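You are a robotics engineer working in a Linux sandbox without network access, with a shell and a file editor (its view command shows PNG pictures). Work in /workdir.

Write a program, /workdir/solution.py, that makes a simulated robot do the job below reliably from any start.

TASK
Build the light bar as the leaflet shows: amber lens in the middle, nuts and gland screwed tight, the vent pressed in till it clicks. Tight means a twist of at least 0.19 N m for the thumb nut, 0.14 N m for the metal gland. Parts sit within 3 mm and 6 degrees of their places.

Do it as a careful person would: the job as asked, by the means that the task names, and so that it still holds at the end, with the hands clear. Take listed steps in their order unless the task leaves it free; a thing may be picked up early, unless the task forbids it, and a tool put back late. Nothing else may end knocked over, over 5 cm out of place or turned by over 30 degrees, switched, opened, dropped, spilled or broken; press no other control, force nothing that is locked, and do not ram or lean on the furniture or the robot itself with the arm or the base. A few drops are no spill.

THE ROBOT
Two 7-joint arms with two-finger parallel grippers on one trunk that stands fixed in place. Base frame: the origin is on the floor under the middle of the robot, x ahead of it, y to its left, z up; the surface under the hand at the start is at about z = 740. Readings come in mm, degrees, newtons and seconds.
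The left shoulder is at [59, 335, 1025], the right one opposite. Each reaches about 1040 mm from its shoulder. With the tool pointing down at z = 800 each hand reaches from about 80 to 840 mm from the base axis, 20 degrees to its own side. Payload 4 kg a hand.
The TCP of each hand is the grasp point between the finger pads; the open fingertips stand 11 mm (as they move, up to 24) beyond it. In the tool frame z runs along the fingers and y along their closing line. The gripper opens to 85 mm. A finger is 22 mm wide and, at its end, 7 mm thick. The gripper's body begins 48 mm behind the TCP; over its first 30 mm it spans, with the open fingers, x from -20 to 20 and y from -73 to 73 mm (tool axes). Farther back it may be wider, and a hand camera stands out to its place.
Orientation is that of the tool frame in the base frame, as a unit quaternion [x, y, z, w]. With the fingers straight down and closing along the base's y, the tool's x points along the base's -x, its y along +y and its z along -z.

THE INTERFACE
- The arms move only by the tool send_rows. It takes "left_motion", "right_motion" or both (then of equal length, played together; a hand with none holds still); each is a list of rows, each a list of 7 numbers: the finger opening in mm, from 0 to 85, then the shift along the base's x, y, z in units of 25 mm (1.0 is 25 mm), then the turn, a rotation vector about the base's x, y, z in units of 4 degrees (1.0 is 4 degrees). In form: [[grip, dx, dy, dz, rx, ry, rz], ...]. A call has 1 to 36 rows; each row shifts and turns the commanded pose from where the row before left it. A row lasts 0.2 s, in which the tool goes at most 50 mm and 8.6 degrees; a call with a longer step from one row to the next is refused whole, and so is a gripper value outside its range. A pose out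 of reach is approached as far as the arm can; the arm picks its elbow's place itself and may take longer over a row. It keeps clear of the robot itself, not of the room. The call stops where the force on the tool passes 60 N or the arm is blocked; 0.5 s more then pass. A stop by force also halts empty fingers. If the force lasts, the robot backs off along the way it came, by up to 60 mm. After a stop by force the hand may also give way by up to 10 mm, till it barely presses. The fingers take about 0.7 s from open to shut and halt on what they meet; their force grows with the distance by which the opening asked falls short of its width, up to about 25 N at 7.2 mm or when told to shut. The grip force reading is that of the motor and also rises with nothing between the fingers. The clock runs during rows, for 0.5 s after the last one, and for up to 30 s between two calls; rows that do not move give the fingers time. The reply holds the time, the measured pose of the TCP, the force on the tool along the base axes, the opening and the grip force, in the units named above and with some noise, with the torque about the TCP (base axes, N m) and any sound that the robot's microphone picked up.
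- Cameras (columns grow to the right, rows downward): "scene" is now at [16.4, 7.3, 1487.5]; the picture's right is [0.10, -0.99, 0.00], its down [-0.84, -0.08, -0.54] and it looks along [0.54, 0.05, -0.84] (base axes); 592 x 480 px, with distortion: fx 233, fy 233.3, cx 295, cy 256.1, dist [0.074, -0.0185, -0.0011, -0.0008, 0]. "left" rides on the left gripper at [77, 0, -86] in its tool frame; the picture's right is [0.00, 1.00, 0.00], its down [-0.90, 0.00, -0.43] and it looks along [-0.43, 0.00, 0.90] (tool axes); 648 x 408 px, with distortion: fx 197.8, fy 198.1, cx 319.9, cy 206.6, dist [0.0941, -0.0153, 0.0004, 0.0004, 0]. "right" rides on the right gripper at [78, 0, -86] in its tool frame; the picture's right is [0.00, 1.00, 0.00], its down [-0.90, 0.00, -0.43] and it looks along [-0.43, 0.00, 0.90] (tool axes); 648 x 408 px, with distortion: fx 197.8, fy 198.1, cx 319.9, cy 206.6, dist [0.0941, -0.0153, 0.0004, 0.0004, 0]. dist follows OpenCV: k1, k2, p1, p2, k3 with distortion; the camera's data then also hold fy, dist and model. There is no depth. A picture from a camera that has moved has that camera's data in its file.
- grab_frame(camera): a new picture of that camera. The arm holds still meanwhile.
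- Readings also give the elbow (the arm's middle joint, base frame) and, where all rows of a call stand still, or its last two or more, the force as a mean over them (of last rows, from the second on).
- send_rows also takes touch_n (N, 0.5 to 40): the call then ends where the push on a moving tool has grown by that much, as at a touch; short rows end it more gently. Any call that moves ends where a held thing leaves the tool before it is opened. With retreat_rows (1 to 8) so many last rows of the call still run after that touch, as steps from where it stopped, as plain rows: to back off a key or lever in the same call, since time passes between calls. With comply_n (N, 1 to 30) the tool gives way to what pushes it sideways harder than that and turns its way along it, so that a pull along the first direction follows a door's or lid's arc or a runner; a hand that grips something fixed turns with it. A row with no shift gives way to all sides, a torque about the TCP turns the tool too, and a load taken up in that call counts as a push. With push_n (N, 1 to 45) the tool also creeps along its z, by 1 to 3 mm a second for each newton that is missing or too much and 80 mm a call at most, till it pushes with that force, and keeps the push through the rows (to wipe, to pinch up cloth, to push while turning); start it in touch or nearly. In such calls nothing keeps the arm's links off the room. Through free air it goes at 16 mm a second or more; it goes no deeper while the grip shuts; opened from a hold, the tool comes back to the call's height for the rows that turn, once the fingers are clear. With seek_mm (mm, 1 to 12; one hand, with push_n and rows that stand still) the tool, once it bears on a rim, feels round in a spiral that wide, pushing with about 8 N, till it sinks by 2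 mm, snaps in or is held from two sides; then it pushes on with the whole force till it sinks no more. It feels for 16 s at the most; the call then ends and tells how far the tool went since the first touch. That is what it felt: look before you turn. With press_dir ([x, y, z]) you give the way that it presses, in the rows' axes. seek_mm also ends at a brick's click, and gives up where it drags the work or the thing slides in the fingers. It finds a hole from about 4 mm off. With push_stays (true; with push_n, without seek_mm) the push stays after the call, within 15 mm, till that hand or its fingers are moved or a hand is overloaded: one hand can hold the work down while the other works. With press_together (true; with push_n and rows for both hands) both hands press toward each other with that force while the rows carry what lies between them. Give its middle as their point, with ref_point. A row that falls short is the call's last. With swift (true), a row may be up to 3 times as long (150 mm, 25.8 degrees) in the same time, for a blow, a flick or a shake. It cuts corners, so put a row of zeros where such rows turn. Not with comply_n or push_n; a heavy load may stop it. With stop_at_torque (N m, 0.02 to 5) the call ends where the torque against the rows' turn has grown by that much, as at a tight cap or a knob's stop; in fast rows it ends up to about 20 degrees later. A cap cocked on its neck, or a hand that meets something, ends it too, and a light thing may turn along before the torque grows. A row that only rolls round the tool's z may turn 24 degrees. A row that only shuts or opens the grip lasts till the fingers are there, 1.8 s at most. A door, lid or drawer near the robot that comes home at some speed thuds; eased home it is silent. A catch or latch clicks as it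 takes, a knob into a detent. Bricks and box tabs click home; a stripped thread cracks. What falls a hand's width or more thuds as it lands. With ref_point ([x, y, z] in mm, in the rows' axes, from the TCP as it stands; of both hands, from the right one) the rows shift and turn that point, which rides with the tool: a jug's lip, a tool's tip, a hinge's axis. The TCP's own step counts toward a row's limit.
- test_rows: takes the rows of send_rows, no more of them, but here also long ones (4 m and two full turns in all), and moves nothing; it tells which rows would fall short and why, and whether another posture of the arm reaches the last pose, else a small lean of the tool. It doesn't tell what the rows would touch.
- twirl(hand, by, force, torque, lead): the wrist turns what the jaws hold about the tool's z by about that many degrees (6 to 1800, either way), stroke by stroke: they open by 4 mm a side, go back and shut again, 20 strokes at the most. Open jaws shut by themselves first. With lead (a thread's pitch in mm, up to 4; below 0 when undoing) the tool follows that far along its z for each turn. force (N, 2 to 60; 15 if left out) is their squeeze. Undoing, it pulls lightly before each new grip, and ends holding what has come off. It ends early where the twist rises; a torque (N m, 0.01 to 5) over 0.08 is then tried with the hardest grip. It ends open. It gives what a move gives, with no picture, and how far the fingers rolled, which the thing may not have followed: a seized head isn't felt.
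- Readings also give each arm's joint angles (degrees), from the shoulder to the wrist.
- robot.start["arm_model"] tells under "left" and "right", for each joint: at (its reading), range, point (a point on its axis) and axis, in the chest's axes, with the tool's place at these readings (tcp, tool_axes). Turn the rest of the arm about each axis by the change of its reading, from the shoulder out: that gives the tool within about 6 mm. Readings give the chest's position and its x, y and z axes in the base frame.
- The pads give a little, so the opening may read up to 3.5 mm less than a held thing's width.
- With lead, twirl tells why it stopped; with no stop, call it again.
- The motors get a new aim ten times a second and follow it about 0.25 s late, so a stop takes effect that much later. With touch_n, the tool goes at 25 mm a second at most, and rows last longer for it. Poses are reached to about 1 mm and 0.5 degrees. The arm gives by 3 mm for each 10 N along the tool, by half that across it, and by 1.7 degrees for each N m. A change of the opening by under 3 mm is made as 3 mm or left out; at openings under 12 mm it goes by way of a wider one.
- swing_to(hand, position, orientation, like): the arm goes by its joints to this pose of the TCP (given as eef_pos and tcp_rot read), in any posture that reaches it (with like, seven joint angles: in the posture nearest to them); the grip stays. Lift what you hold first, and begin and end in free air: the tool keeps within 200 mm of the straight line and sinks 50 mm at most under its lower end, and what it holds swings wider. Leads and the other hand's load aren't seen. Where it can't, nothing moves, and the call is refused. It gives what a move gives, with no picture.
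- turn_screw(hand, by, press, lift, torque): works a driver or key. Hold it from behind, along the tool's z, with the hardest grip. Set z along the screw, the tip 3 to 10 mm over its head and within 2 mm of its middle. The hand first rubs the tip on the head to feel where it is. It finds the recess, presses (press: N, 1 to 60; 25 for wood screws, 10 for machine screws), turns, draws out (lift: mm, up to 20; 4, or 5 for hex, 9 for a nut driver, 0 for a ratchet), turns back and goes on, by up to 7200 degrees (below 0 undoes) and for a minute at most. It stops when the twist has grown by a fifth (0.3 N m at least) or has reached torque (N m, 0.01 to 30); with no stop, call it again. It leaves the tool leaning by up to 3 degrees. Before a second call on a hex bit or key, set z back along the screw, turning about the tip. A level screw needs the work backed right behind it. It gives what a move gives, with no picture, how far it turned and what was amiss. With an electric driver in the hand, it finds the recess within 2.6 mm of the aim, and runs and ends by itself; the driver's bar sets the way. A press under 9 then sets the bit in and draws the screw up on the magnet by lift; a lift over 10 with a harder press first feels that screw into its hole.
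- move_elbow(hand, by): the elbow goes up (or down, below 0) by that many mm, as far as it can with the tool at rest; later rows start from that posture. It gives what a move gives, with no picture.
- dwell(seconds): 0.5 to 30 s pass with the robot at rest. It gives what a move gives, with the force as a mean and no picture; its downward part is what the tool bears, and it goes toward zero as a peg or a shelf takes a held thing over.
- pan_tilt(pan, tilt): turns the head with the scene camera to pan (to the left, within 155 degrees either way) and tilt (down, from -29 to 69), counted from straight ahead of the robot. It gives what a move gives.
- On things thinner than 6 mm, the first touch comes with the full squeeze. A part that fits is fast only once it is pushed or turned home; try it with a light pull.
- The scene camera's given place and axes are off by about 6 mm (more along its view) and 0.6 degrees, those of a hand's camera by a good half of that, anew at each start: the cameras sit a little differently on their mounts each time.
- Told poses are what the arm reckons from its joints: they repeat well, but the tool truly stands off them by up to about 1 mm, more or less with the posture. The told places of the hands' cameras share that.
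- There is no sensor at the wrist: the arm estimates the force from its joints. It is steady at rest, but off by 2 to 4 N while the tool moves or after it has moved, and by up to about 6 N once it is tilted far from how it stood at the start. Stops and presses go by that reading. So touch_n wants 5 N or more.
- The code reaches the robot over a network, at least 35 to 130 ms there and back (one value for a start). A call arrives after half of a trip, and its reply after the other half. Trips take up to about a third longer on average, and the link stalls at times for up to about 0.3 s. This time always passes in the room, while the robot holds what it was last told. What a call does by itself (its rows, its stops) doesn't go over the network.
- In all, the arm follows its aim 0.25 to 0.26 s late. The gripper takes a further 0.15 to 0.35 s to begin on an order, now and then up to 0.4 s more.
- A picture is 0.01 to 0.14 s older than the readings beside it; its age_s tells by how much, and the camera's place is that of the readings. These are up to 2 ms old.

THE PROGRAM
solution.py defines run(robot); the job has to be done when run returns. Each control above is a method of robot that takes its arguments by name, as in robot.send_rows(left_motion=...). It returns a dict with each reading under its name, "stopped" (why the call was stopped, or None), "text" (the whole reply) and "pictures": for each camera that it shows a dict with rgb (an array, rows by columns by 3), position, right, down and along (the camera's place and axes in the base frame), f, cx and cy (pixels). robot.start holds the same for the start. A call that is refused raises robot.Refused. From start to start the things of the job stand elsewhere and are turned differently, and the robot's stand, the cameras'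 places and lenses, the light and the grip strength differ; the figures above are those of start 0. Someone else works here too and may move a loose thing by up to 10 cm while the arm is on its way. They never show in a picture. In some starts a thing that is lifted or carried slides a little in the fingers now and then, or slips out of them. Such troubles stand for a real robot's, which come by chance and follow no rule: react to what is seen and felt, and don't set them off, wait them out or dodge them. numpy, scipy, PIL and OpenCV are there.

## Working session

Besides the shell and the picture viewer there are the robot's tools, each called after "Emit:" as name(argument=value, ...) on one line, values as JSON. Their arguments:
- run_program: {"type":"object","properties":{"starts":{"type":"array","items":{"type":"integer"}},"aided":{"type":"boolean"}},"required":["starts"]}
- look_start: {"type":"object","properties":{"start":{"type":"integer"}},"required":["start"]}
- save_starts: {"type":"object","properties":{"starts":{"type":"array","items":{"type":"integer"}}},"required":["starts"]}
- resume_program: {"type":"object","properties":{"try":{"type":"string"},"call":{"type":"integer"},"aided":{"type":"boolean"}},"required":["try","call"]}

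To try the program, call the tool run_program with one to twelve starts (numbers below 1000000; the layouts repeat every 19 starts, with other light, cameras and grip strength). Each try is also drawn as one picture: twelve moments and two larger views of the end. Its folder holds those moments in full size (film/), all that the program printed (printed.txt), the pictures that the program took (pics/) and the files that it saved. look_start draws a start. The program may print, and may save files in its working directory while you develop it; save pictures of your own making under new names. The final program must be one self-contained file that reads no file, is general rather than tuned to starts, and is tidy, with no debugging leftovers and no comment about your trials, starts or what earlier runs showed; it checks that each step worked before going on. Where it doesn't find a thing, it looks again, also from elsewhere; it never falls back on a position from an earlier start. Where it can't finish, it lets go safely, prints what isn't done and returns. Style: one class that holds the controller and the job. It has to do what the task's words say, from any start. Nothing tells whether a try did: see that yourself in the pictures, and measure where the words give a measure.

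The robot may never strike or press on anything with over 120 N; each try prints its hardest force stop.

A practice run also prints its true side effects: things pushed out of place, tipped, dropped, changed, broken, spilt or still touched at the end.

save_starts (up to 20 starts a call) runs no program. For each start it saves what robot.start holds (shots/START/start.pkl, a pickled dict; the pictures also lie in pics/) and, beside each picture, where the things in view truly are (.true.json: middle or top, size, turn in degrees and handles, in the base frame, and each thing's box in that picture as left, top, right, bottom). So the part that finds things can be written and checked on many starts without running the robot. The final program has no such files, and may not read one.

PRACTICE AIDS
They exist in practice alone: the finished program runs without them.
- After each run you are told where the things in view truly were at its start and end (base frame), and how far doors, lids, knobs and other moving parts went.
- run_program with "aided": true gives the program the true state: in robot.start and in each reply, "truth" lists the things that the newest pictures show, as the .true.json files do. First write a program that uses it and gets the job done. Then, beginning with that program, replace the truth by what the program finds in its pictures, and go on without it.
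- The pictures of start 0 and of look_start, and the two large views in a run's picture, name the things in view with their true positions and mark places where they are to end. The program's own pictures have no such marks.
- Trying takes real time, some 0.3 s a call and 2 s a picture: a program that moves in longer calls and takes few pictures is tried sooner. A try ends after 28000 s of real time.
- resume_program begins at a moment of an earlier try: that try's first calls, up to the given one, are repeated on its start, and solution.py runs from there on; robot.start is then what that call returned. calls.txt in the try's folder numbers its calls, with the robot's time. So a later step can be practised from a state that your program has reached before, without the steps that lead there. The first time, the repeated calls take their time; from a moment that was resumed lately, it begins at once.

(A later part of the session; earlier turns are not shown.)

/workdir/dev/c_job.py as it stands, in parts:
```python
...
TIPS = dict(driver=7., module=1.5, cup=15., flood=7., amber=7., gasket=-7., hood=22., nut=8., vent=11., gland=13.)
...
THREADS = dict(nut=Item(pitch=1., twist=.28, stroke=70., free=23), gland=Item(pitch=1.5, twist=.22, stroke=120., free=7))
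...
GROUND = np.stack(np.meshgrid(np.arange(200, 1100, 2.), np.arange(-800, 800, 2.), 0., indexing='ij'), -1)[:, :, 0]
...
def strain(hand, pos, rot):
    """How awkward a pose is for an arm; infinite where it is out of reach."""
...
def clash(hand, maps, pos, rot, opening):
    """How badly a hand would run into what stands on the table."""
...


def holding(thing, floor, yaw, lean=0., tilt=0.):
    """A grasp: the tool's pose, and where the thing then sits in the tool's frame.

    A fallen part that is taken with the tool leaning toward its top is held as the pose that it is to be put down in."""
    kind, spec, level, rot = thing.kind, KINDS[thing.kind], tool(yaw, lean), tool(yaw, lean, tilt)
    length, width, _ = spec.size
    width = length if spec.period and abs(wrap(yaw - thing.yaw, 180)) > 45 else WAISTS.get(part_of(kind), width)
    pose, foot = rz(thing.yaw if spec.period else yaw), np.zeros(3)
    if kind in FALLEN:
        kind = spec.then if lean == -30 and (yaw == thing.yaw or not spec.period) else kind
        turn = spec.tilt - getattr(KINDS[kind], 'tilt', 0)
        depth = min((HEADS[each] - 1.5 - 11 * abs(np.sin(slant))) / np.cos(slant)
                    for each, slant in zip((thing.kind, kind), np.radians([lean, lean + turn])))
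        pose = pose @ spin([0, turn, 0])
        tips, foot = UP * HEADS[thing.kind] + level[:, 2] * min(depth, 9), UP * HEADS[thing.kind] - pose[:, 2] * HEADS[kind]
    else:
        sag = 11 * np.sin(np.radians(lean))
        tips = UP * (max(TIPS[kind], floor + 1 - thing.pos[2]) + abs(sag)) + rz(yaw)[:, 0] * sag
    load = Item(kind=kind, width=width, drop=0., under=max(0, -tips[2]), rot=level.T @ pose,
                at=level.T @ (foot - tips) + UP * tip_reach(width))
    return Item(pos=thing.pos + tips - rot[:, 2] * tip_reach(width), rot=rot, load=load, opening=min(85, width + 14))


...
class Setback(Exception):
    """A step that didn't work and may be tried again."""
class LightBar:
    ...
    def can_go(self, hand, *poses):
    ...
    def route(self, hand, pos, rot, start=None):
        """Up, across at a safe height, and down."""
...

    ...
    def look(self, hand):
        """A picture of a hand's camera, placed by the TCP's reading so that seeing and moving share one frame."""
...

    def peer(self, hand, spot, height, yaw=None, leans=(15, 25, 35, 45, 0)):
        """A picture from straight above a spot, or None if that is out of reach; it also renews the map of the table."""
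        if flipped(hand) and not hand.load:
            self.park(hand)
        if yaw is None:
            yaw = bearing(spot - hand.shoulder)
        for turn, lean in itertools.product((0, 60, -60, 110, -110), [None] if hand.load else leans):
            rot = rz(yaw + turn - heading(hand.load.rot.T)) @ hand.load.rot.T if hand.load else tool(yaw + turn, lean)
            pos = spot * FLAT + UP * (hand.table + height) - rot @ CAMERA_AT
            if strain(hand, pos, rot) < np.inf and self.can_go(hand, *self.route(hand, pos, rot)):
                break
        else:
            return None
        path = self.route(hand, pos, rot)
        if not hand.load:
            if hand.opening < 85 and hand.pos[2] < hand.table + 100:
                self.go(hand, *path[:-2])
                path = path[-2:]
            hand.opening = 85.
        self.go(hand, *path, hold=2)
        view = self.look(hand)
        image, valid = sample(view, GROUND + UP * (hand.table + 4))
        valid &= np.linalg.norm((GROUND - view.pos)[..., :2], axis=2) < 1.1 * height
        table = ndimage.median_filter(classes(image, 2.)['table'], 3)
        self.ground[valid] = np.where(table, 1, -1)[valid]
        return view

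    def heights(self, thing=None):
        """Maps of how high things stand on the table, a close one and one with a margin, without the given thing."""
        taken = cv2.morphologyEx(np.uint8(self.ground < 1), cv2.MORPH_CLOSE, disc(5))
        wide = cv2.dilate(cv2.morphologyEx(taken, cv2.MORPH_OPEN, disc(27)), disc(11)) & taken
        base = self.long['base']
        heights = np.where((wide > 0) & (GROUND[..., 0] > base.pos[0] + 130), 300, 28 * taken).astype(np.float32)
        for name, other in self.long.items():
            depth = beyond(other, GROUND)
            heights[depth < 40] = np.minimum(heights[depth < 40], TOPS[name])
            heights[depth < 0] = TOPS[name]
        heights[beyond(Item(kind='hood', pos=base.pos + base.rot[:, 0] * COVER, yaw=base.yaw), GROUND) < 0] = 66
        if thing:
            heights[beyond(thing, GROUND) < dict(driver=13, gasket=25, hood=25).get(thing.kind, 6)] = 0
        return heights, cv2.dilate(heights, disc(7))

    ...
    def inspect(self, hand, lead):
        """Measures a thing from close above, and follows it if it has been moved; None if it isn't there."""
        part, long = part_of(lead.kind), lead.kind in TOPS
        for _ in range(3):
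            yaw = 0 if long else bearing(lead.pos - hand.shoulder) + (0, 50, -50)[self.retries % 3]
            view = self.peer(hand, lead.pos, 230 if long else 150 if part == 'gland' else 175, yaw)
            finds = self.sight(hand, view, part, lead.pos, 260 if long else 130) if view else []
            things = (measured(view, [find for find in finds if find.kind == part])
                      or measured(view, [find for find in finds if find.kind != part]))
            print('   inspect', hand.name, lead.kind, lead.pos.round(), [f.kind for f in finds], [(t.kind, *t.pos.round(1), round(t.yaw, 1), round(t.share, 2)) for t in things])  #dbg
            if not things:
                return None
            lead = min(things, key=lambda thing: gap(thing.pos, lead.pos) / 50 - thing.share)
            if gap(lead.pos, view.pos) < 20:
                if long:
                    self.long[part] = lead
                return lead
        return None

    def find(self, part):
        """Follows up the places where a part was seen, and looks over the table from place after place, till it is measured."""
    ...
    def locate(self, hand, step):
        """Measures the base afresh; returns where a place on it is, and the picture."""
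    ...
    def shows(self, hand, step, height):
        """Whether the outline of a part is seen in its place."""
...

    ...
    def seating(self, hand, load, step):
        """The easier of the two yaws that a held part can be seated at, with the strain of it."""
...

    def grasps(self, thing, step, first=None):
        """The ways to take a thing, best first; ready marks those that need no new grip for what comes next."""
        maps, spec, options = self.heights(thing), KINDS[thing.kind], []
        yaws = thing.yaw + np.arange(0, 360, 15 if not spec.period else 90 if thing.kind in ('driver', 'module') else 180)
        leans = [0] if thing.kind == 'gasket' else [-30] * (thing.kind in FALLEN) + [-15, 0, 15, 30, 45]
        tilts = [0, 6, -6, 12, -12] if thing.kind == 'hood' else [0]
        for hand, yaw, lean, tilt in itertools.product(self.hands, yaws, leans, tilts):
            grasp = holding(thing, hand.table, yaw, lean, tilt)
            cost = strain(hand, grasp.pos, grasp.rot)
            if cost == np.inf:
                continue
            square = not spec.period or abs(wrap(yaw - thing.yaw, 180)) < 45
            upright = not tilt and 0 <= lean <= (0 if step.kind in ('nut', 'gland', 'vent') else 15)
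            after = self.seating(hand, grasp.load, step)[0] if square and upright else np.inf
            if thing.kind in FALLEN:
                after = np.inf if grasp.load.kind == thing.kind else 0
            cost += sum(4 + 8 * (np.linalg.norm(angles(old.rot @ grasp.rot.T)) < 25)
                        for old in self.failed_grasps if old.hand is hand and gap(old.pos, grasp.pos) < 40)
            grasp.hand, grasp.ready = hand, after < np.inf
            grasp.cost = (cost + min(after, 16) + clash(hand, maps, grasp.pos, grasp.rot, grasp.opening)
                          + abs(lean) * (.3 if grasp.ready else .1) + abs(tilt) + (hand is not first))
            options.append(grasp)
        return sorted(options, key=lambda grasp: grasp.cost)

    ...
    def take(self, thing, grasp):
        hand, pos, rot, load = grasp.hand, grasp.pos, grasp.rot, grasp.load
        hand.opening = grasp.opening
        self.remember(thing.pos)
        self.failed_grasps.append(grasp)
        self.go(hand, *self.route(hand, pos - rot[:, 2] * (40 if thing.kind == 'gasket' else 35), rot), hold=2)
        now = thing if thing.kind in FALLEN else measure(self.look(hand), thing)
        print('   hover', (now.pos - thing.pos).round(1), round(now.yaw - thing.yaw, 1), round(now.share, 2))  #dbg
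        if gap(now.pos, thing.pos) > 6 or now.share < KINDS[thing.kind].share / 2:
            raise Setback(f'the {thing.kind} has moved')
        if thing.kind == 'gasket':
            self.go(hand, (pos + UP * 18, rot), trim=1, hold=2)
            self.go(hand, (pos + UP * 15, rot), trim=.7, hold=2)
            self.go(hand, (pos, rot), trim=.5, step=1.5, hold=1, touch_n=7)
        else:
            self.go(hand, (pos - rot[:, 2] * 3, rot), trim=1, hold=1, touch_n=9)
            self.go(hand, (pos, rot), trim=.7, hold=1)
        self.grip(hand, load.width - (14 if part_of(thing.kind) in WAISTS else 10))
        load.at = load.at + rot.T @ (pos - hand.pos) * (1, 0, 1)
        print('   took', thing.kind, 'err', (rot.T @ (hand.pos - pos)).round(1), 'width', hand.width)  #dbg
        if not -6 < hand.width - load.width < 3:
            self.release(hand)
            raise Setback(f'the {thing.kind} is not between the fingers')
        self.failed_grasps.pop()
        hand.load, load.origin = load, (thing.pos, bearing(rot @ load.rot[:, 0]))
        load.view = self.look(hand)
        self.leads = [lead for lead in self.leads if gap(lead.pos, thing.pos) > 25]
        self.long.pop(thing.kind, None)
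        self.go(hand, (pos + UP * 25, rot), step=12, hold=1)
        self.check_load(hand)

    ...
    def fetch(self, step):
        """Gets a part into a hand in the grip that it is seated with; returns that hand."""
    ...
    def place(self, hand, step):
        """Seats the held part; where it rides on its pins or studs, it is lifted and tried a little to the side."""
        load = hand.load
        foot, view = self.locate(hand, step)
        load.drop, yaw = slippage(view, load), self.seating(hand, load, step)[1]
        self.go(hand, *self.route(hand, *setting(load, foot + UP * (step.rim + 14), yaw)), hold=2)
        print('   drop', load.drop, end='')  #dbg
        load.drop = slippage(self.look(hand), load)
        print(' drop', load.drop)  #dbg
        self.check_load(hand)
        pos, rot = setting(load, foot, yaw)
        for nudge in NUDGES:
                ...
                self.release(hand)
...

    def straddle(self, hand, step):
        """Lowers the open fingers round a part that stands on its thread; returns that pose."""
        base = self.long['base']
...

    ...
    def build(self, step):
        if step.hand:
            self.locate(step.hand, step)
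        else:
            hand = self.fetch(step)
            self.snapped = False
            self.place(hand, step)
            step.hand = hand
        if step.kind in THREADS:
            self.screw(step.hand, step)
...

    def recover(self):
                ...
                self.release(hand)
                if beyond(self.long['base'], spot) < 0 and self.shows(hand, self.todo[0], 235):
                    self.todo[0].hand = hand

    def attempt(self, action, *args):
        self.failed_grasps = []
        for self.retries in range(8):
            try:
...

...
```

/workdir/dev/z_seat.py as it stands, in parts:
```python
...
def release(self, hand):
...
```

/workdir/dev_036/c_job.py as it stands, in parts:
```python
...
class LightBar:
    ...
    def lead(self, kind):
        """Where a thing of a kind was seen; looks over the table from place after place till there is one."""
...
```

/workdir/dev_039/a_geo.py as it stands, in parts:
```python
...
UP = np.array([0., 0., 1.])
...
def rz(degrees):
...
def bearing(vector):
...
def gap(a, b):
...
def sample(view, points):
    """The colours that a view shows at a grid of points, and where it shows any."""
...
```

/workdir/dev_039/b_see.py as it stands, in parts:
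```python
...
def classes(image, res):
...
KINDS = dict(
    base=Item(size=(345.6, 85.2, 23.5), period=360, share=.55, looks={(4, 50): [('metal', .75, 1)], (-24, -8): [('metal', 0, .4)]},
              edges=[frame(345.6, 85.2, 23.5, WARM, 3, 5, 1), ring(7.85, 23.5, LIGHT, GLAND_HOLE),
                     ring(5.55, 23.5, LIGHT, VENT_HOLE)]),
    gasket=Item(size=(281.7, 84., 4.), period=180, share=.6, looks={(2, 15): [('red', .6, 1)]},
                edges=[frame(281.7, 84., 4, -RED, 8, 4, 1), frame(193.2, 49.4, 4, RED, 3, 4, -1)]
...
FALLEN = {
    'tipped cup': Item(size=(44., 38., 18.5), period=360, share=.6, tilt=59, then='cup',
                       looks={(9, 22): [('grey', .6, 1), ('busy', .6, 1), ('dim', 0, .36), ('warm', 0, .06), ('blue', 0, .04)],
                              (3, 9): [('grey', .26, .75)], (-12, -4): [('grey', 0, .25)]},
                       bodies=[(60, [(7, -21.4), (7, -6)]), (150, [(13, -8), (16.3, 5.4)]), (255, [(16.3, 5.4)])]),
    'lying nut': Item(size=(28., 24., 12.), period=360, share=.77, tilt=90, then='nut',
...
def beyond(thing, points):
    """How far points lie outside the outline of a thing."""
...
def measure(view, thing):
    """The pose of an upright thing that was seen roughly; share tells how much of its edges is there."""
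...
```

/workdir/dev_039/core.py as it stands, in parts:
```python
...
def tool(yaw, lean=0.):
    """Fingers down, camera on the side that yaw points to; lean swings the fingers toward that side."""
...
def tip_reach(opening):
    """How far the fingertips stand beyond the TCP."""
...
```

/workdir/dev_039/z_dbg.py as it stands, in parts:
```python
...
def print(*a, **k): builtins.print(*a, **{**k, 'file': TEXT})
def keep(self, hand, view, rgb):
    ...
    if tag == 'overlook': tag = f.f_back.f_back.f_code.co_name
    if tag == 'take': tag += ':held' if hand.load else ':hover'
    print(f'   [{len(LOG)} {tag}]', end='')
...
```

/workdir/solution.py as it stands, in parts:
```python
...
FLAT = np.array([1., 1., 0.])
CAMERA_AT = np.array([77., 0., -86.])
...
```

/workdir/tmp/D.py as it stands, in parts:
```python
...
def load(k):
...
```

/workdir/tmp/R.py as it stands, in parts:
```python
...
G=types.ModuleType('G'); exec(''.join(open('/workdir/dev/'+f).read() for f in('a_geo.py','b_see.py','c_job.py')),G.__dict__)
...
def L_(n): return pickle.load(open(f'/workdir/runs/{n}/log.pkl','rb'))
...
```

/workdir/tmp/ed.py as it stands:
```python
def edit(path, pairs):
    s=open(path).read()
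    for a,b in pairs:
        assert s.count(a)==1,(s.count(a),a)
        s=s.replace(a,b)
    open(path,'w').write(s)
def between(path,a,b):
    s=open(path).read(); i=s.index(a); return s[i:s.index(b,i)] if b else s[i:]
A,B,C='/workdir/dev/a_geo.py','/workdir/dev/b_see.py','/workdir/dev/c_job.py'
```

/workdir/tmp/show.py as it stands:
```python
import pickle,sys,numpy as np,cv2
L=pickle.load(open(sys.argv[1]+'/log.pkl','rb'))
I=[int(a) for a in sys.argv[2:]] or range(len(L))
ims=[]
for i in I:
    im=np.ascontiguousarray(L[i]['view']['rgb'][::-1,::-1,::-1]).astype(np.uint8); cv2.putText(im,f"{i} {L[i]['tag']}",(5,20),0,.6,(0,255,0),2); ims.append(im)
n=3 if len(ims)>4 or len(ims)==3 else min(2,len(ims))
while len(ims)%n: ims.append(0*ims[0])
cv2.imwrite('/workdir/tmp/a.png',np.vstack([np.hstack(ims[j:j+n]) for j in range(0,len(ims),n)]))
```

View /workdir/tmp/a.png

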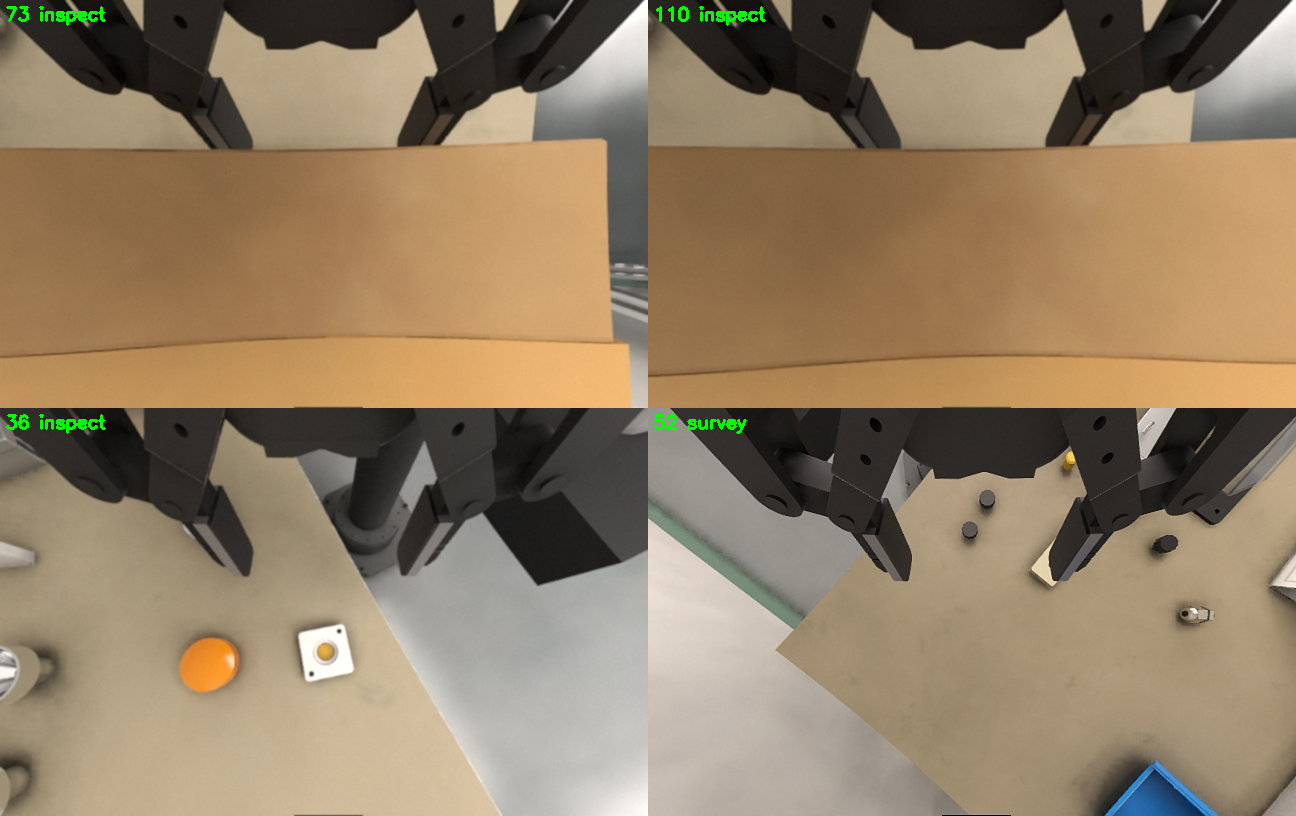

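```bash
cd /workdir/tmp && python3 - <<'E'
from ed import *
edit(C,[
('''    def peer(self, hand, spot, height, yaw=None, leans=(15, 25, 35, 45, 0)):
''','''    def peer(self, hand, spot, height, yaw, leans=(15, 25, 35, 45, 0), maps=None):
'''),
('''        if yaw is None:
            yaw = bearing(spot - hand.shoulder)
''',''),
('''            if strain(hand, pos, rot) < np.inf and self.can_go(hand, *self.route(hand, pos, rot)):
                break
''','''            clear = not maps or clash(hand, maps, pos, rot, 85) < 8
            if clear and strain(hand, pos, rot) < np.inf and self.can_go(hand, *self.route(hand, pos, rot)):
                break
'''),
('''            yaw = 0 if long else bearing(lead.pos - hand.shoulder) + (0, 50, -50)[self.retries % 3]
            view = self.peer(hand, lead.pos, 230 if long else 150 if part == 'gland' else 175, yaw)
''','''            if long:
                view = self.peer(hand, lead.pos, 230, 0)
            else:
                yaw = bearing(lead.pos - hand.shoulder) + (0, 50, -50)[self.retries % 3]
                view = self.peer(hand, lead.pos, 150 if part == 'gland' else 175, yaw, maps=self.heights(lead))
'''),
('''    def grasps(self, thing, step, first=None):
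''','''    def seated(self, hand, step):
        """A part as it sits in its place, and the easier of the two grasps that put it there."""
        base = self.long['base']
        thing = Item(kind=step.kind, pos=base.pos + base.rot @ step.at, yaw=base.yaw)
        grasps = [holding(hand, thing, base.yaw + step.yaw + turn) for turn in (0, 180)]
        return thing, min(grasps, key=lambda grasp: strain(hand, grasp.pos, grasp.rot))

    def grasps(self, thing, step, first=None):
'''),
("def holding(thing, floor, yaw, lean=0., tilt=0.):","def holding(hand, thing, yaw, lean=0., tilt=0.):"),
("max(TIPS[kind], floor + 1 - thing.pos[2])","max(TIPS[kind], hand.table + 1 - thing.pos[2])"),
("return Item(pos=thing.pos + tips - rot[:, 2] * tip_reach(width), rot=rot, load=load, opening=min(85, width + 14))",
 "return Item(hand=hand, pos=thing.pos + tips - rot[:, 2] * tip_reach(width), rot=rot, load=load, opening=min(85, width + 14))"),
("grasp = holding(thing, hand.table, yaw, lean, tilt)","grasp = holding(hand, thing, yaw, lean, tilt)"),
("grasp.hand, grasp.ready = hand, after < np.inf","grasp.ready = after < np.inf"),
('''        now = thing if thing.kind in FALLEN else measure(self.look(hand), thing)
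        print('   hover', (now.pos - thing.pos).round(1), round(now.yaw - thing.yaw, 1), round(now.share, 2))  #dbg
        if gap(now.pos, thing.pos) > 6 or now.share < KINDS[thing.kind].share / 2:
            raise Setback(f'the {thing.kind} has moved')
''','''        if thing.kind not in FALLEN and beyond(self.long['base'], thing.pos) > 0:
            now = measure(self.look(hand), thing)
            print('   hover', (now.pos - thing.pos).round(1), round(now.yaw - thing.yaw, 1), round(now.share, 2))  #dbg
            if gap(now.pos, thing.pos) > 6 or now.share < KINDS[thing.kind].share / 2:
                raise Setback(f'the {thing.kind} has moved')
'''),
('''        load = hand.load
        foot, view = self.locate(hand, step)
''','''        load, self.snapped = hand.load, False
        foot, view = self.locate(hand, step)
'''),
('''                self.release(hand)
                if not any(self.shows(hand, step, distance) for distance in (235, 190)):
                    raise Setback(f'the {step.kind} has not stayed in its place')
                return
''','''                self.release(hand)
                self.confirm(hand, step)
                return
'''),
('''    def straddle(self, hand, step):
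''','''    def confirm(self, hand, step):
        """Checks that a part that was let go over its place sits there; one that is stuck askew is taken off again."""
        if not any(self.shows(hand, step, height) for height in (235, 190)):
            if step.kind != 'gasket':
                self.take(*self.seated(hand, step))
            raise Setback(f'the {step.kind} is not in its place')
        step.hand = hand

    def straddle(self, hand, step):
'''),
('''        base = self.long['base']
        grasp = holding(Item(kind=step.kind, pos=base.pos + base.rot @ step.at, yaw=0.), hand.table, 0)
        pos, rot = grasp.pos, tool(self.seating(hand, grasp.load, step)[1] + THREADS[step.kind].stroke / 2)
''','''        _, grasp = self.seated(hand, step)
        pos, rot = grasp.pos, rz(THREADS[step.kind].stroke / 2) @ grasp.rot
'''),
('''        base = self.long['base']
        grasp = holding(Item(kind=step.kind, pos=base.pos + base.rot @ step.at, yaw=0.), hand.table, 0)
        pos = grasp.pos + UP * (KINDS['vent'].size[2] - TIPS['vent'])
        rot = tool(self.seating(hand, grasp.load, step)[1])
''','''        _, grasp = self.seated(hand, step)
        pos, rot = grasp.pos + UP * (KINDS['vent'].size[2] - TIPS['vent']), grasp.rot
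'''),
('''        if step.hand:
            self.locate(step.hand, step)
        else:
            hand = self.fetch(step)
            self.snapped = False
            self.place(hand, step)
            step.hand = hand
''','''        if not step.hand:
            self.place(self.fetch(step), step)
        elif 'hood' in self.done:
            self.locate(step.hand, step)
'''),
('''                if beyond(self.long['base'], spot) < 0 and self.shows(hand, self.todo[0], 235):
                    self.todo[0].hand = hand
''','''                if beyond(self.long['base'], spot) < 0:
                    self.confirm(hand, self.todo[0])
'''),
("for self.retries in range(8):","for self.retries in range(10):"),
])
edit('/workdir/dev/z_dbg.py',[("    if tag == 'take': tag","    if tag == 'shows': pass\n    if tag == 'take': tag")])
E
cat > rp.py <<'E'
from R import *
import os
from multiprocessing import Pool
def one(d):
    L=L_(os.path.basename(d)); J=G.LightBar.__new__(G.LightBar); J.ground=np.zeros(G.GROUND.shape[:2],np.int8); J.long={}; out=[]; n=0
    for i,e in enumerate(L):
        if e['tag'] in('take:hover','take:held','place'): continue
        h=hand(e); v=view(e); height=v.pos[2]-h.table
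        if e['base']: J.long['base']=G.Item(kind='base',pos=e['base'][0],yaw=e['base'][1],rot=G.rz(e['base'][1]))
        for t in e['truth'] or []:
            if 'hood' in t['name'] and e['tag']=='survey' and t['centre'][2]<770: J.long.setdefault('hood',G.Item(kind='hood',pos=np.array(t['centre'],float),yaw=t.get('yaw',t.get('turn'))))
        if e['kind']=='nut': J.long.pop('hood',None)
        if e['tag']=='inspect' and height<200 and e['base']:
            c=G.clash(h,J.heights(G.Item(kind=e['kind'],pos=v.pos*G.FLAT,yaw=0.)),h.pos,h.rot,85); n+=1
            if c>=4: out.append((i,e['kind'],v.pos[:2].round().tolist(),c,L[min(i+1,len(L)-1)]['tag']))
        image,valid=G.sample(v,G.GROUND+G.UP*(h.table+4)); valid&=np.linalg.norm((G.GROUND-v.pos)[...,:2],axis=2)<1.1*height
        if h.load:
            length,width,top=G.KINDS[h.load.kind].size
            if length>100: continue
        J.ground[valid]=np.where(G.ndimage.median_filter(G.classes(image,2.)['table'],3),1,-1)[valid]
        if i>170: break
    return os.path.basename(d),n,out
for r in Pool(4).map(one,sorted(sum((glob.glob(f'/workdir/runs/{r}_start*') for r in sys.argv[1:]),[]))): print(*r)
E
nproc; timeout 570 python3 rp.py 039 040 | cut -c1-420
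```

```text
2
039_start1 33 []
039_start10 24 [(28, 'driver', [728.0, 136.0], 27.0, 'take:hover')]
039_start12 19 []
039_start14 22 []
039_start17 22 []
039_start18 21 []
039_start2 12 [(42, 'module', [568.0, -93.0], 127.5, 'inspect')]
039_start3 19 []
039_start5 22 []
039_start6 22 []
039_start8 27 []
039_start9 29 [(129, 'nut', [670.0, 149.0], 17.0, 'inspect')]
040_start42 70 [(40, 'module', [571.0, 55.0], 127.5, 'inspect'), (48, 'module', [572.0, 8.0], 127.5, 'inspect'), (63, 'cup', [574.0, 55.0], 127.5, 'inspect'), (71, 'cup', [572.0, 12.0], 127.5, 'inspect'), (78, 'cup', [578.0, -38.0], 111.5, 'survey'), (82, 'cup', [607.0, 207.0], 127.5, 'inspect'), (85, 'cup', [591.0, 229.0], 103.0, 'inspect'), (133, 'cup', [874.0, 694.0], 51.0, 'inspect'), (149, 'cup', [604.0, 207.0],
040_start44 17 [(43, 'module', [635.0, 4.0], 127.5, 'inspect'), (51, 'module', [639.0, -43.0], 127.5, 'inspect'), (66, 'cup', [635.0, 4.0], 127.5, 'inspect'), (74, 'cup', [641.0, -43.0], 127.5, 'inspect'), (97, 'flood', [634.0, 6.0], 127.5, 'inspect')]
040_start46 10 [(35, 'module', [574.0, 177.0], 111.5, 'inspect'), (43, 'module', [595.0, 51.0], 127.5, 'inspect'), (51, 'module', [596.0, 4.0], 127.5, 'survey')]
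040_start50 18 [(39, 'module', [516.0, 107.0], 127.5, 'survey'), (52, 'module', [517.0, 59.0], 127.5, 'survey'), (80, 'cup', [518.0, 106.0], 127.5, 'inspect')]
```

```bash
cd /workdir/tmp && python3 - <<'E'
from ed import *
edit(C,[
('''        for turn, lean in itertools.product((0, 60, -60, 110, -110), [None] if hand.load else leans):
''','''        for rise, turn, lean in itertools.product((0, 30), (0, 60, -60, 110, -110), [None] if hand.load else leans):
'''),
("pos = spot * FLAT + UP * (hand.table + height) - rot @ CAMERA_AT","pos = spot * FLAT + UP * (hand.table + height + rise) - rot @ CAMERA_AT"),
])
edit('/workdir/dev/z_dbg.py',[("    if tag == 'shows': pass\n","")])
E
cd /workdir; ./build.sh; cat dev/z_seat.py >> solution.py; python3 -m pyflakes solution.py 2>&1 | head; sed -n '/^def holding/,/^def setting/p' dev/c_job.py
```

```text
1178 solution.py
python3.13: No module named pyflakes
def holding(hand, thing, yaw, lean=0., tilt=0.):
    """A grasp: the tool's pose, and where the thing then sits in the tool's frame.

    A fallen part that is taken with the tool leaning toward its top is held as the pose that it is to be put down in."""
    kind, spec, level, rot = thing.kind, KINDS[thing.kind], tool(yaw, lean), tool(yaw, lean, tilt)
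    length, width, _ = spec.size
    width = length if spec.period and abs(wrap(yaw - thing.yaw, 180)) > 45 else WAISTS.get(part_of(kind), width)
    pose, foot = rz(thing.yaw if spec.period else yaw), np.zeros(3)
    if kind in FALLEN:
        kind = spec.then if lean == -30 and (yaw == thing.yaw or not spec.period) else kind
        turn = spec.tilt - getattr(KINDS[kind], 'tilt', 0)
        depth = min((HEADS[each] - 1.5 - 11 * abs(np.sin(slant))) / np.cos(slant)
                    for each, slant in zip((thing.kind, kind), np.radians([lean, lean + turn])))
        pose = pose @ spin([0, turn, 0])
        tips, foot = UP * HEADS[thing.kind] + level[:, 2] * min(depth, 9), UP * HEADS[thing.kind] - pose[:, 2] * HEADS[kind]
    else:
        sag = 11 * np.sin(np.radians(lean))
        tips = UP * (max(TIPS[kind], hand.table + 1 - thing.pos[2]) + abs(sag)) + rz(yaw)[:, 0] * sag
    load = Item(kind=kind, width=width, drop=0., under=max(0, -tips[2]), rot=level.T @ pose,
                at=level.T @ (foot - tips) + UP * tip_reach(width))
    return Item(hand=hand, pos=thing.pos + tips - rot[:, 2] * tip_reach(width), rot=rot, load=load, opening=min(85, width + 14))


def setting(load, foot, yaw):
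```

Emit:
run_program(starts=[42,44,50,52], aided=true)

```text
start 42: the program ran to its end; ended at 2677 s after 1279 calls; force stops 0; side effects: none; picture: runs/041_start42/film.png
truly, at the start (base frame, mm): finned lamp base middle [575.0, -2.0, 759.0], turned -90.0 degrees; potted driver middle [499.0, 218.0, 751.0], turned 42.0 degrees; led module middle [423.0, 364.0, 744.0], turned -90.0 degrees; reflector cup middle [588.0, 373.0, 752.0], turned 95.0 degrees; flood lens middle [525.0, 370.0, 749.0], turned 26.0 degrees; led module middle [460.0, 292.0, 744.0], turned -101.0 degrees; reflector cup middle [705.0, 285.0, 752.0], turned -45.0 degrees; amber lens middle [535.0, 509.0, 749.0], turned -128.0 degrees; led module middle [416.0, 193.0, 744.0], turned 14.0 degrees; reflector cup middle [776.0, 395.0, 752.0], turned 89.0 degrees; flood lens middle [599.0, 227.0, 749.0], turned -92.0 degrees; lamp gasket middle [457.0, 9.0, 754.0], turned -94.0 degrees; lamp hood middle [701.0, 37.0, 761.0], turned 90.0 degrees; thumb nut middle [490.0, -207.0, 749.0], turned 144.0 degrees; thumb nut middle [500.0, -387.0, 749.0], turned 99.0 degrees; thumb nut middle [537.0, -320.0, 749.0], turned -105.0 degrees
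truly, at the end (base frame, mm): finned lamp base middle [575.0, -1.0, 759.0], turned -91.0 degrees; potted driver middle [577.0, 103.0, 775.0], turned -91.0 degrees; led module middle [576.0, 56.0, 768.0], turned 89.0 degrees; reflector cup middle [576.0, 55.0, 778.0], turned 36.0 degrees; flood lens middle [576.0, 56.0, 794.0], turned -63.0 degrees; led module middle [575.0, 9.0, 768.0], turned 89.0 degrees; reflector cup middle [575.0, -39.0, 778.0], turned -121.0 degrees; amber lens middle [575.0, 9.0, 794.0], turned 121.0 degrees; led module middle [575.0, -38.0, 768.0], turned -91.0 degrees; reflector cup middle [575.0, 9.0, 778.0], turned 8.0 degrees; flood lens middle [575.0, -38.0, 794.0], turned -127.0 degrees; lamp gasket middle [576.0, 30.0, 766.0], turned -91.0 degrees; lamp hood middle [576.0, 30.0, 789.0], turned 89.0 degrees; thumb nut middle [602.0, -95.0, 782.0], turned -93.0 degrees; thumb nut middle [549.0, 155.0, 782.0], turned -119.0 degrees; thumb nut middle [605.0, 155.0, 782.0], turned 54.0 degrees
26 setbacks; Not done: gland, vent

start 44: the program ran to its end; ended at 2466 s after 1183 calls; force stops 0; side effects: none; picture: runs/041_start44/film.png
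truly, at the start (base frame, mm): finned lamp base middle [637.0, -51.0, 759.0], turned -89.0 degrees; potted driver middle [790.0, 219.0, 751.0], turned -110.0 degrees; led module middle [528.0, 420.0, 744.0], turned 126.0 degrees; reflector cup middle [512.0, 108.0, 752.0], turned -98.0 degrees; flood lens middle [559.0, 207.0, 749.0], turned -96.0 degrees; led module middle [455.0, 342.0, 744.0], turned -129.0 degrees; reflector cup middle [526.0, 320.0, 752.0], turned 40.0 degrees; amber lens middle [694.0, 401.0, 749.0], turned 170.0 degrees; led module middle [683.0, 180.0, 744.0], turned -116.0 degrees; reflector cup middle [716.0, 269.0, 752.0], turned -39.0 degrees; flood lens middle [834.0, 147.0, 749.0], turned -159.0 degrees; lamp gasket middle [504.0, -93.0, 754.0], turned -88.0 degrees; lamp hood middle [799.0, -82.0, 761.0], turned -96.0 degrees; thumb nut middle [536.0, -266.0, 749.0], turned 92.0 degrees; thumb nut middle [500.0, -380.0, 749.0], turned 36.0 degrees; thumb nut middle [419.0, -139.0, 749.0], turned 80.0 degrees
truly, at the end (base frame, mm): finned lamp base middle [636.0, -51.0, 759.0], turned -89.0 degrees; potted driver middle [635.0, 53.0, 775.0], turned -89.0 degrees; led module middle [636.0, -41.0, 768.0], turned 91.0 degrees; reflector cup middle [637.0, -41.0, 778.0], turned -160.0 degrees; flood lens middle [637.0, -88.0, 794.0], turned -145.0 degrees; led module middle [636.0, 6.0, 768.0], turned 91.0 degrees; amber lens middle [637.0, -41.0, 794.0], turned 80.0 degrees; led module middle [637.0, -88.0, 768.0], turned 91.0 degrees; reflector cup middle [636.0, 6.0, 778.0], turned -111.0 degrees; flood lens middle [636.0, 7.0, 794.0], turned 124.0 degrees; lamp gasket middle [636.0, -20.0, 766.0], turned -89.0 degrees; lamp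 hood middle [636.0, -21.0, 789.0], turned -89.0 degrees; thumb nut middle [610.0, -146.0, 782.0], turned 166.0 degrees; thumb nut middle [606.0, 104.0, 782.0], turned 161.0 degrees; thumb nut middle [662.0, 105.0, 782.0], turned -26.0 degrees; thumb nut middle [666.0, -145.0, 782.0], turned 111.0 degrees
27 setbacks; Not done: vent

start 50: the program ran to its end; ended at 1636 s after 829 calls; force stops 0; side effects: none; picture: runs/041_start50/film.png
truly, at the start (base frame, mm): finned lamp base middle [516.0, 51.0, 759.0], turned -90.0 degrees; potted driver middle [522.0, 380.0, 751.0], turned -168.0 degrees; led module middle [355.0, 540.0, 744.0], turned 95.0 degrees; reflector cup middle [554.0, 454.0, 752.0], turned -94.0 degrees; flood lens middle [451.0, 347.0, 749.0], turned 128.0 degrees; led module middle [440.0, 412.0, 744.0], turned -13.0 degrees; reflector cup middle [625.0, 448.0, 752.0], turned 10.0 degrees; amber lens middle [371.0, 374.0, 749.0], turned 57.0 degrees; led module middle [363.0, 273.0, 744.0], turned -129.0 degrees; reflector cup middle [435.0, 491.0, 752.0], turned 104.0 degrees; flood lens middle [649.0, 241.0, 749.0], turned 73.0 degrees; lamp gasket middle [395.0, 50.0, 754.0], turned -90.0 degrees; lamp hood middle [661.0, 40.0, 761.0], turned 93.0 degrees; thumb nut middle [443.0, -199.0, 749.0], turned 123.0 degrees; thumb nut middle [322.0, -59.0, 749.0], turned -59.0 degrees; thumb nut middle [625.0, -156.0, 749.0], turned 107.0 degrees
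truly, at the end (base frame, mm): finned lamp base middle [514.0, 52.0, 759.0], turned -90.0 degrees; potted driver middle [514.0, 155.0, 775.0], turned 90.0 degrees; led module middle [514.0, 62.0, 768.0], turned -90.0 degrees; flood lens middle [451.0, 347.0, 749.0], turned 128.0 degrees; led module middle [514.0, 109.0, 768.0], turned -90.0 degrees; reflector cup middle [506.0, 61.0, 786.0], turned -61.0 degrees; amber lens middle [521.0, 62.0, 791.0], turned -56.0 degrees; led module middle [514.0, 15.0, 768.0], turned 90.0 degrees; reflector cup middle [515.0, 15.0, 778.0], turned 42.0 degrees; flood lens middle [514.0, 109.0, 794.0], turned 11.0 degrees; lamp gasket middle [395.0, 50.0, 754.0], turned -90.0 degrees; lamp hood middle [661.0, 40.0, 761.0], turned 93.0 degrees; thumb nut middle [443.0, -199.0, 749.0], turned 123.0 degrees; thumb nut middle [322.0, -59.0, 749.0], turned -59.0 degrees; thumb nut middle [625.0, -156.0, 749.0], turned 107.0 degrees; thumb nut middle [366.0, -157.0, 749.0], turned -35.0 degrees
20 setbacks; Not done: amber, flood, gasket, hood, nut, nut, nut, nut, gland, vent

start 52: the program ran to its end; ended at 1511 s after 729 calls; force stops 0; side effects: none; picture: runs/041_start52/film.png
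truly, at the start (base frame, mm): finned lamp base middle [659.0, -82.0, 759.0], turned -86.0 degrees; potted driver middle [771.0, 324.0, 751.0], turned -16.0 degrees; led module middle [489.0, 291.0, 744.0], turned 84.0 degrees; reflector cup middle [455.0, 403.0, 752.0], turned 119.0 degrees; flood lens middle [561.0, 333.0, 749.0], turned -146.0 degrees; led module middle [443.0, 171.0, 744.0], turned 4.0 degrees; reflector cup middle [519.0, 450.0, 752.0], turned -89.0 degrees; amber lens middle [644.0, 372.0, 749.0], turned -93.0 degrees; led module middle [512.0, 133.0, 744.0], turned -155.0 degrees; reflector cup middle [550.0, 253.0, 752.0], turned 105.0 degrees; flood lens middle [596.0, 138.0, 749.0], turned -68.0 degrees; lamp gasket middle [489.0, -52.0, 754.0], turned -95.0 degrees; lamp hood middle [804.0, 104.0, 761.0], turned -93.0 degrees; thumb nut middle [480.0, -357.0, 749.0], turned -138.0 degrees; thumb nut middle [811.0, -292.0, 749.0], turned 103.0 degrees; thumb nut middle [752.0, -146.0, 749.0], turned -79.0 degrees
truly, at the end (base frame, mm): finned lamp base middle [662.0, -95.0, 759.0], turned -88.0 degrees; potted driver middle [658.0, 9.0, 775.0], turned -88.0 degrees; led module middle [662.0, -85.0, 768.0], turned -87.0 degrees; reflector cup middle [660.0, -38.0, 778.0], turned 17.0 degrees; flood lens middle [660.0, -38.0, 794.0], turned 155.0 degrees; led module middle [660.0, -38.0, 768.0], turned -88.0 degrees; reflector cup middle [662.0, -84.0, 778.0], turned -155.0 degrees; amber lens middle [662.0, -84.0, 794.0], turned 177.0 degrees; led module middle [664.0, -132.0, 768.0], turned -88.0 degrees; reflector cup middle [664.0, -131.0, 778.0], turned 72.0 degrees; flood lens middle [664.0, -131.0, 794.0], turned -33.0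 degrees; lamp gasket middle [661.0, -64.0, 766.0], turned -88.0 degrees; lamp hood middle [661.0, -64.0, 789.0], turned -88.0 degrees; thumb nut middle [694.0, -188.0, 782.0], turned -180.0 degrees; thumb nut middle [670.0, 48.0, 785.0], turned 127.0 degrees; thumb nut middle [628.0, 60.0, 782.0], turned 30.0 degrees
25 setbacks; Not done: nut, gland, vent
```

```bash
cd /workdir; for s in 42 44 50 52; do echo "=== $s"; awk '/^STEP/{n=0} {buf[n++]=$0} END{for(i=0;i<n;i++) print buf[i]}' runs/041_start$s/dev.txt | grep -v 'seat (.*[1-9].*) ' | cut -c1-170 | head -24; grep -E 'STEP|confirm|Setback' runs/041_start$s/dev.txt | grep -v 'LET GO' | awk '/STEP/{printf "| %s ",$2} /confirm/{printf "%s ",$NF} /Setback/{printf "! "}'; echo; done
```

```text
=== 42
STEP gland [146.7  20.1] 1329
   [143 inspect]   inspect right gland [ 383. -166.  740.] ['gland'] []
   [144 inspect]   inspect left gland [407. 162. 740.] [] []
   [145 survey]   [146 survey]   [147 survey]   [148 inspect]   inspect left gland [490. 250. 739.] [] []
   [149 survey]   [150 survey]   [151 survey]   [152 survey]   [153 inspect]   inspect right gland [ 968. -459.  740.] [] []
   [154 survey]   [155 survey]   [156 survey]   [157 survey]   [158 survey]   [159 inspect]   inspect right gland [409. -53. 740.] ['gland'] []
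   unflip right [-122.6, -34.0, -148.0, 119.2, -31.3, 35.3, 35.3]
   unflipped [ 380.7 -539.6 1000.3] [-25.7, 12.8, 9.8, 100.9, -2.7, 66.5, 36.4]
   [160 inspect]   inspect left gland [418.  60. 740.] [] []
   [161 survey]   [162 survey]Setback: no gland in sight
   [163 inspect]   inspect right gland [ 379. -167.  740.] ['gland'] []
   [164 survey]   [165 survey]   [166 survey]   [167 survey]   [168 survey]   [169 survey]   [170 survey]   [171 inspect]   inspect right gland [ 970. -455.  740.] [] []
   [172 survey]   [173 survey]   [174 survey]   [175 survey]   [176 inspect]   inspect right gland [408. -53. 740.] ['gland', 'gland'] []
   unflip right [-138.1, -38.1, -148.6, 119.6, -60.5, 38.2, 124.4]
   unflipped [ 379.9 -540.5 1000.3] [-24.6, 12.7, 11.1, 100.9, -2.7, 66.4, 36.6]
   [177 inspect]   inspect left gland [417.  61. 740.] ['gland'] [('lying gland', 419.8, 73.8, 739.3, 140.0, 0.79)]
   grasp left -40 z [ 0.  0. -1.] False 16.1
   took lying gland err [ 0.3 -0.1 -0.3] width 11.5
Setback: the lying gland is not between the fingers
   [178 inspect]   inspect left gland [420.  74. 739.] [] []
   [179 inspect]   inspect right gland [ 379. -169.  740.] ['gland'] []
   [180 survey]   [181 inspect]   inspect left gland [504.  24. 740.] ['gland'] []
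   [182 survey]   [183 survey]   [184 survey]   [185 survey]   [186 survey]   [187 survey]   [188 inspect]   inspect right gland [ 968. -455.  740.] ['gland'] []
   [189 survey]   [190 survey]   [191 survey]   unflip left [147.6, -33.7, 133.7, 94.2, 40.0, 40.8, -29.4]
| driver 1.0 | module 1.0 | module 1.0 | module 1.0 | cup 0.47 | cup 0.31 | cup 0.43 | flood 1.0 | amber 1.0 | flood 1.0 | gasket 1.0 | hood 1.0 | nut 0.62 | nut 0.95 | nut 0.78 | nut 0.71 | gland ! ! ! ! ! ! ! ! ! ! 
=== 44
STEP vent [146.7 -21.9] 1606
   [157 inspect]   inspect right vent [ 704. -378.  740.] ['vent', 'lying vent'] [('vent', 703.3, -377.6, 740.2, 0.0, 1.0)]
   grasp right 0 z [ 0.  0. -1.] True 0.3
   [158 take:hover]   hover [ 1.3  0.1 -0. ] -0.0 1.0
   took vent err [0.2 0.  0.3] width 17.7
   [159 take:held]   [160 locate]   base right [637.1 -51.6 740.5] -89.06 0.81 175
   drop 0.0   [161 place] drop 0.0
Setback: LET GO
   [162 shows]   confirm [-0.   1.7] 0.53
   [163 shows]   confirm [-0.2  1.8] 0.47
   took vent err [ 0.4 -1.8 -0.8] width 22.9
Setback: the vent is not between the fingers
   [164 inspect]   inspect right vent [ 617. -199.  808.] [] []
   [165 survey]   [166 survey]   [167 survey]   [168 survey]   [169 survey]   [170 survey]   [171 survey]   [172 survey]   [173 survey]   [174 survey]   [175 survey]   [1
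   unflipped [ 380.6 -539.5  999.2] [-62.0, 16.8, -37.0, 99.5, 10.8, 67.6, 22.0]
   [178 survey]Setback: no vent in sight
   [179 inspect]   inspect right vent [ 618. -199.  758.] [] []
   [180 survey]   [181 survey]   [182 survey]   [183 survey]   [184 survey]   [185 survey]   [186 survey]   [187 survey]   unflip left [149.1, -33.2, 136.3, 93.8, 38.0, 4
   unflipped [ 379.5  540.1 1000.3] [-31.2, 12.7, 2.8, 100.8, -0.6, 66.3, 34.0]
   [188 survey]   [189 survey]   [190 survey]   [191 survey]   unflip right [-130.3, -35.3, -152.2, 82.2, -4.9, 43.5, -26.8]
   unflipped [ 379.4 -539.9  999.8] [-61.7, 16.2, -36.2, 99.8, 10.4, 67.1, 22.7]
   [192 survey]   [193 survey]Setback: no vent in sight
   [194 survey]   [195 survey]   [196 survey]   [197 survey]   [198 survey]   [199 survey]   [200 survey]   [201 survey]   [202 survey]   [203 survey]   [204 survey]   un
   unflipped [ 380.  -539.8 1000.1] [-62.3, 16.6, -37.0, 99.6, 10.6, 67.4, 22.3]
| driver 1.0 | module 1.0 | module 1.0 | module 1.0 | cup 0.57 | cup 0.61 | cup 0.51 | flood 1.0 | amber 1.0 | flood 1.0 | gasket 1.0 | hood 1.0 | nut 0.67 | nut 0.95 | nut 0.71 | nut 0.81 | gland 1.0 | vent 0.53 0.47 ! ! ! ! ! ! ! ! ! 
=== 50
STEP amber [-10.2   0. ] 765
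   [116 inspect]   inspect left amber [373. 373. 739.] ['amber'] [('amber', 372.4, 373.9, 739.4, 0.0, 0.93)]
   grasp left 0 z [ 0.  0. -1.] True 3.7
   [117 take:hover]   hover [-0.1 -0.2 -0. ] 0.0 1.0
   took amber err [-0.2 -0.4  0.4] width 37.2
   [118 take:held]   [119 locate]   base left [516.4  51.  739.8] -89.87 1.0 206
   drop 0.0   [120 place] drop 0.0
Setback: LET GO
   [121 shows]   confirm [ 0.3 -0. ] 0.04
   [122 shows]   confirm [0.4 0.5] 0.04
   took amber err [ 0.  -4.7 -4.2] width 32.5
   [123 take:held]   stop at [516.2  61.5 836.1] 806 26.0
Setback: the left hand was stopped: stopped in row 3 (left hand): the held thing left the tool; the commanded pose is now the measured one
   [124 shows]   confirm [-0.8  0.7] 0.04
   [125 shows]   confirm [0.4 0.4] 0.05
   took amber err [ 0.7 -1.4 -1.4] width 32.5
   [126 take:held]Setback: the amber has slipped out
   [127 shows]   confirm [-0.5 -0.1] 0.25
   [128 shows]   confirm [-0.3  0. ] 0.19
   took amber err [ 1.4  1.5 -1.4] width 30.0
Setback: the amber is not between the fingers
   [129 inspect]   inspect left amber [517.  61. 840.] [] []
   [130 survey]   [131 survey]   [132 survey]   [133 survey]   [134 survey]   [135 survey]   unflip right [-117.2, -42.6, -125.4, 81.2, -31.7, 49.3, -7.3]
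   unflipped [ 380.3 -539.9 1000.2] [-25.1, 12.9, 10.6, 100.8, -2.7, 66.6, 36.3]
| driver 1.0 | module 1.0 | module 1.0 | module ! 1.0 | cup 0.55 | cup 0.61 | cup 0.27 0.25 ! 0.49 | flood 1.0 | amber 0.04 0.04 ! 0.04 0.05 ! 0.25 0.19 ! ! ! ! ! ! ! 
=== 52
STEP nut [-156.05   28.  ] 1223
   [134 inspect]   inspect right nut [ 637. -178.  825.] [] []
   [135 inspect]   inspect right nut [ 810. -293.  740.] ['nut', 'lying nut'] [('nut', 811.7, -292.4, 739.6, -0.0, 0.94)]
   grasp right 0 z [ 0.26 -0.   -0.97] False 17.6
   [136 take:hover]   hover [ 0.   0.3 -0. ] -0.0 1.0
   took nut err [ 0.3 -0.7 -0.2] width 24.4
   [137 take:held]   [138 set_aside]   aside [512.  88. 740.] 30.0 30
   set down at [ 0.4  0.2 -0.1]
   [139 inspect]   inspect left nut [512.  88. 740.] ['nut', 'lying nut', 'lying nut', 'lying nut', 'lying nut', 'lying nut', 'upturned nut'] [('nut', 512.0, 86.6, 739.9,
   grasp left -30 z [ 0.  0. -1.] True 1.4
   [140 take:hover]   hover [-0.2  0.1  0. ] -0.0 1.0
   took nut err [-0.2  0.3  0.8] width 24.4
   [141 take:held]   [142 locate]   base left [657.  -84.8 740.1] -86.33 0.81 163
   drop 1.5   [143 place] drop 1.5
Setback: LET GO
   [144 shows]   confirm [0.9 0.5] 0.29
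   [145 shows]   confirm [ 0.3 -0.3] 0.24
   took nut err [ 0.6 -3.8 -4.9] width 23.2
   [146 take:held]   stop at [675.3  72.5 828.9] 1313 13.6
Setback: the left hand was stopped: stopped in row 3 (left hand): the held thing left the tool; the commanded pose is now the measured one
   [147 shows]   confirm [ 0.6 -0.7] 0.27
   [148 shows]   confirm [-0.1 -1.2] 0.48
   [149 locate]   base left [656.8 -84.3 740.1] -86.25 0.87 184
   [150 locate]   base left [660.1 -82.6 739.8] -87.13 0.29 61
| driver 1.0 | module 1.0 | module 1.0 | module 1.0 | cup 0.51 | cup 0.47 | cup 0.49 | flood 1.0 | amber 1.0 | flood 1.0 | gasket 1.0 | hood 1.0 | nut 0.62 | nut 0.9 | nut 0.71 | nut 0.29 0.24 ! 0.27 0.48 ! ! ! ! ! ! ! ! 
```

```bash
cd /workdir/tmp && python3 - <<'E'
from R import *
L=L_('041_start42'); last=None
for i,e in enumerate(L):
    t=[(x['centre'],x['tilt']) for x in e['truth'] or [] if 'gland' in x['name']]
    if t and t!=last: print(i,e['tag'],e['kind'],round(e['clock']),t); last=t
print([(i,e['view']['pos'].round().tolist()) for i,e in enumerate(L[:160]) if e['tag']=='survey'])
E
python3 show.py ../runs/041_start42 143 145 146 147 150 151
```

```text
[(0, [431.0, 129.0, 1070.0]), (18, [426.0, 399.0, 1066.0]), (19, [686.0, 329.0, 1066.0]), (20, [687.0, -334.0, 1077.0]), (21, [428.0, -404.0, 1077.0]), (22, [427.0, -134.0, 1077.0]), (23, [638.0, -34.0, 1077.0]), (145, [557.0, -451.0, 1076.0]), (146, [393.0, -223.0, 1076.0]), (147, [389.0, 223.0, 1068.0]), (149, [561.0, 478.0, 1068.0]), (150, [761.0, 419.0, 1068.0]), (151, [757.0, -421.0, 1076.0]), (152, [429.0, 130.0, 1068.0]), (154, [429.0, 400.0, 1068.0]), (155, [689.0, 329.0, 1068.0]), (156, [689.0, -333.0, 1077.0]), (157, [429.0, -403.0, 1077.0]), (158, [429.0, -133.0, 1076.0])]
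```

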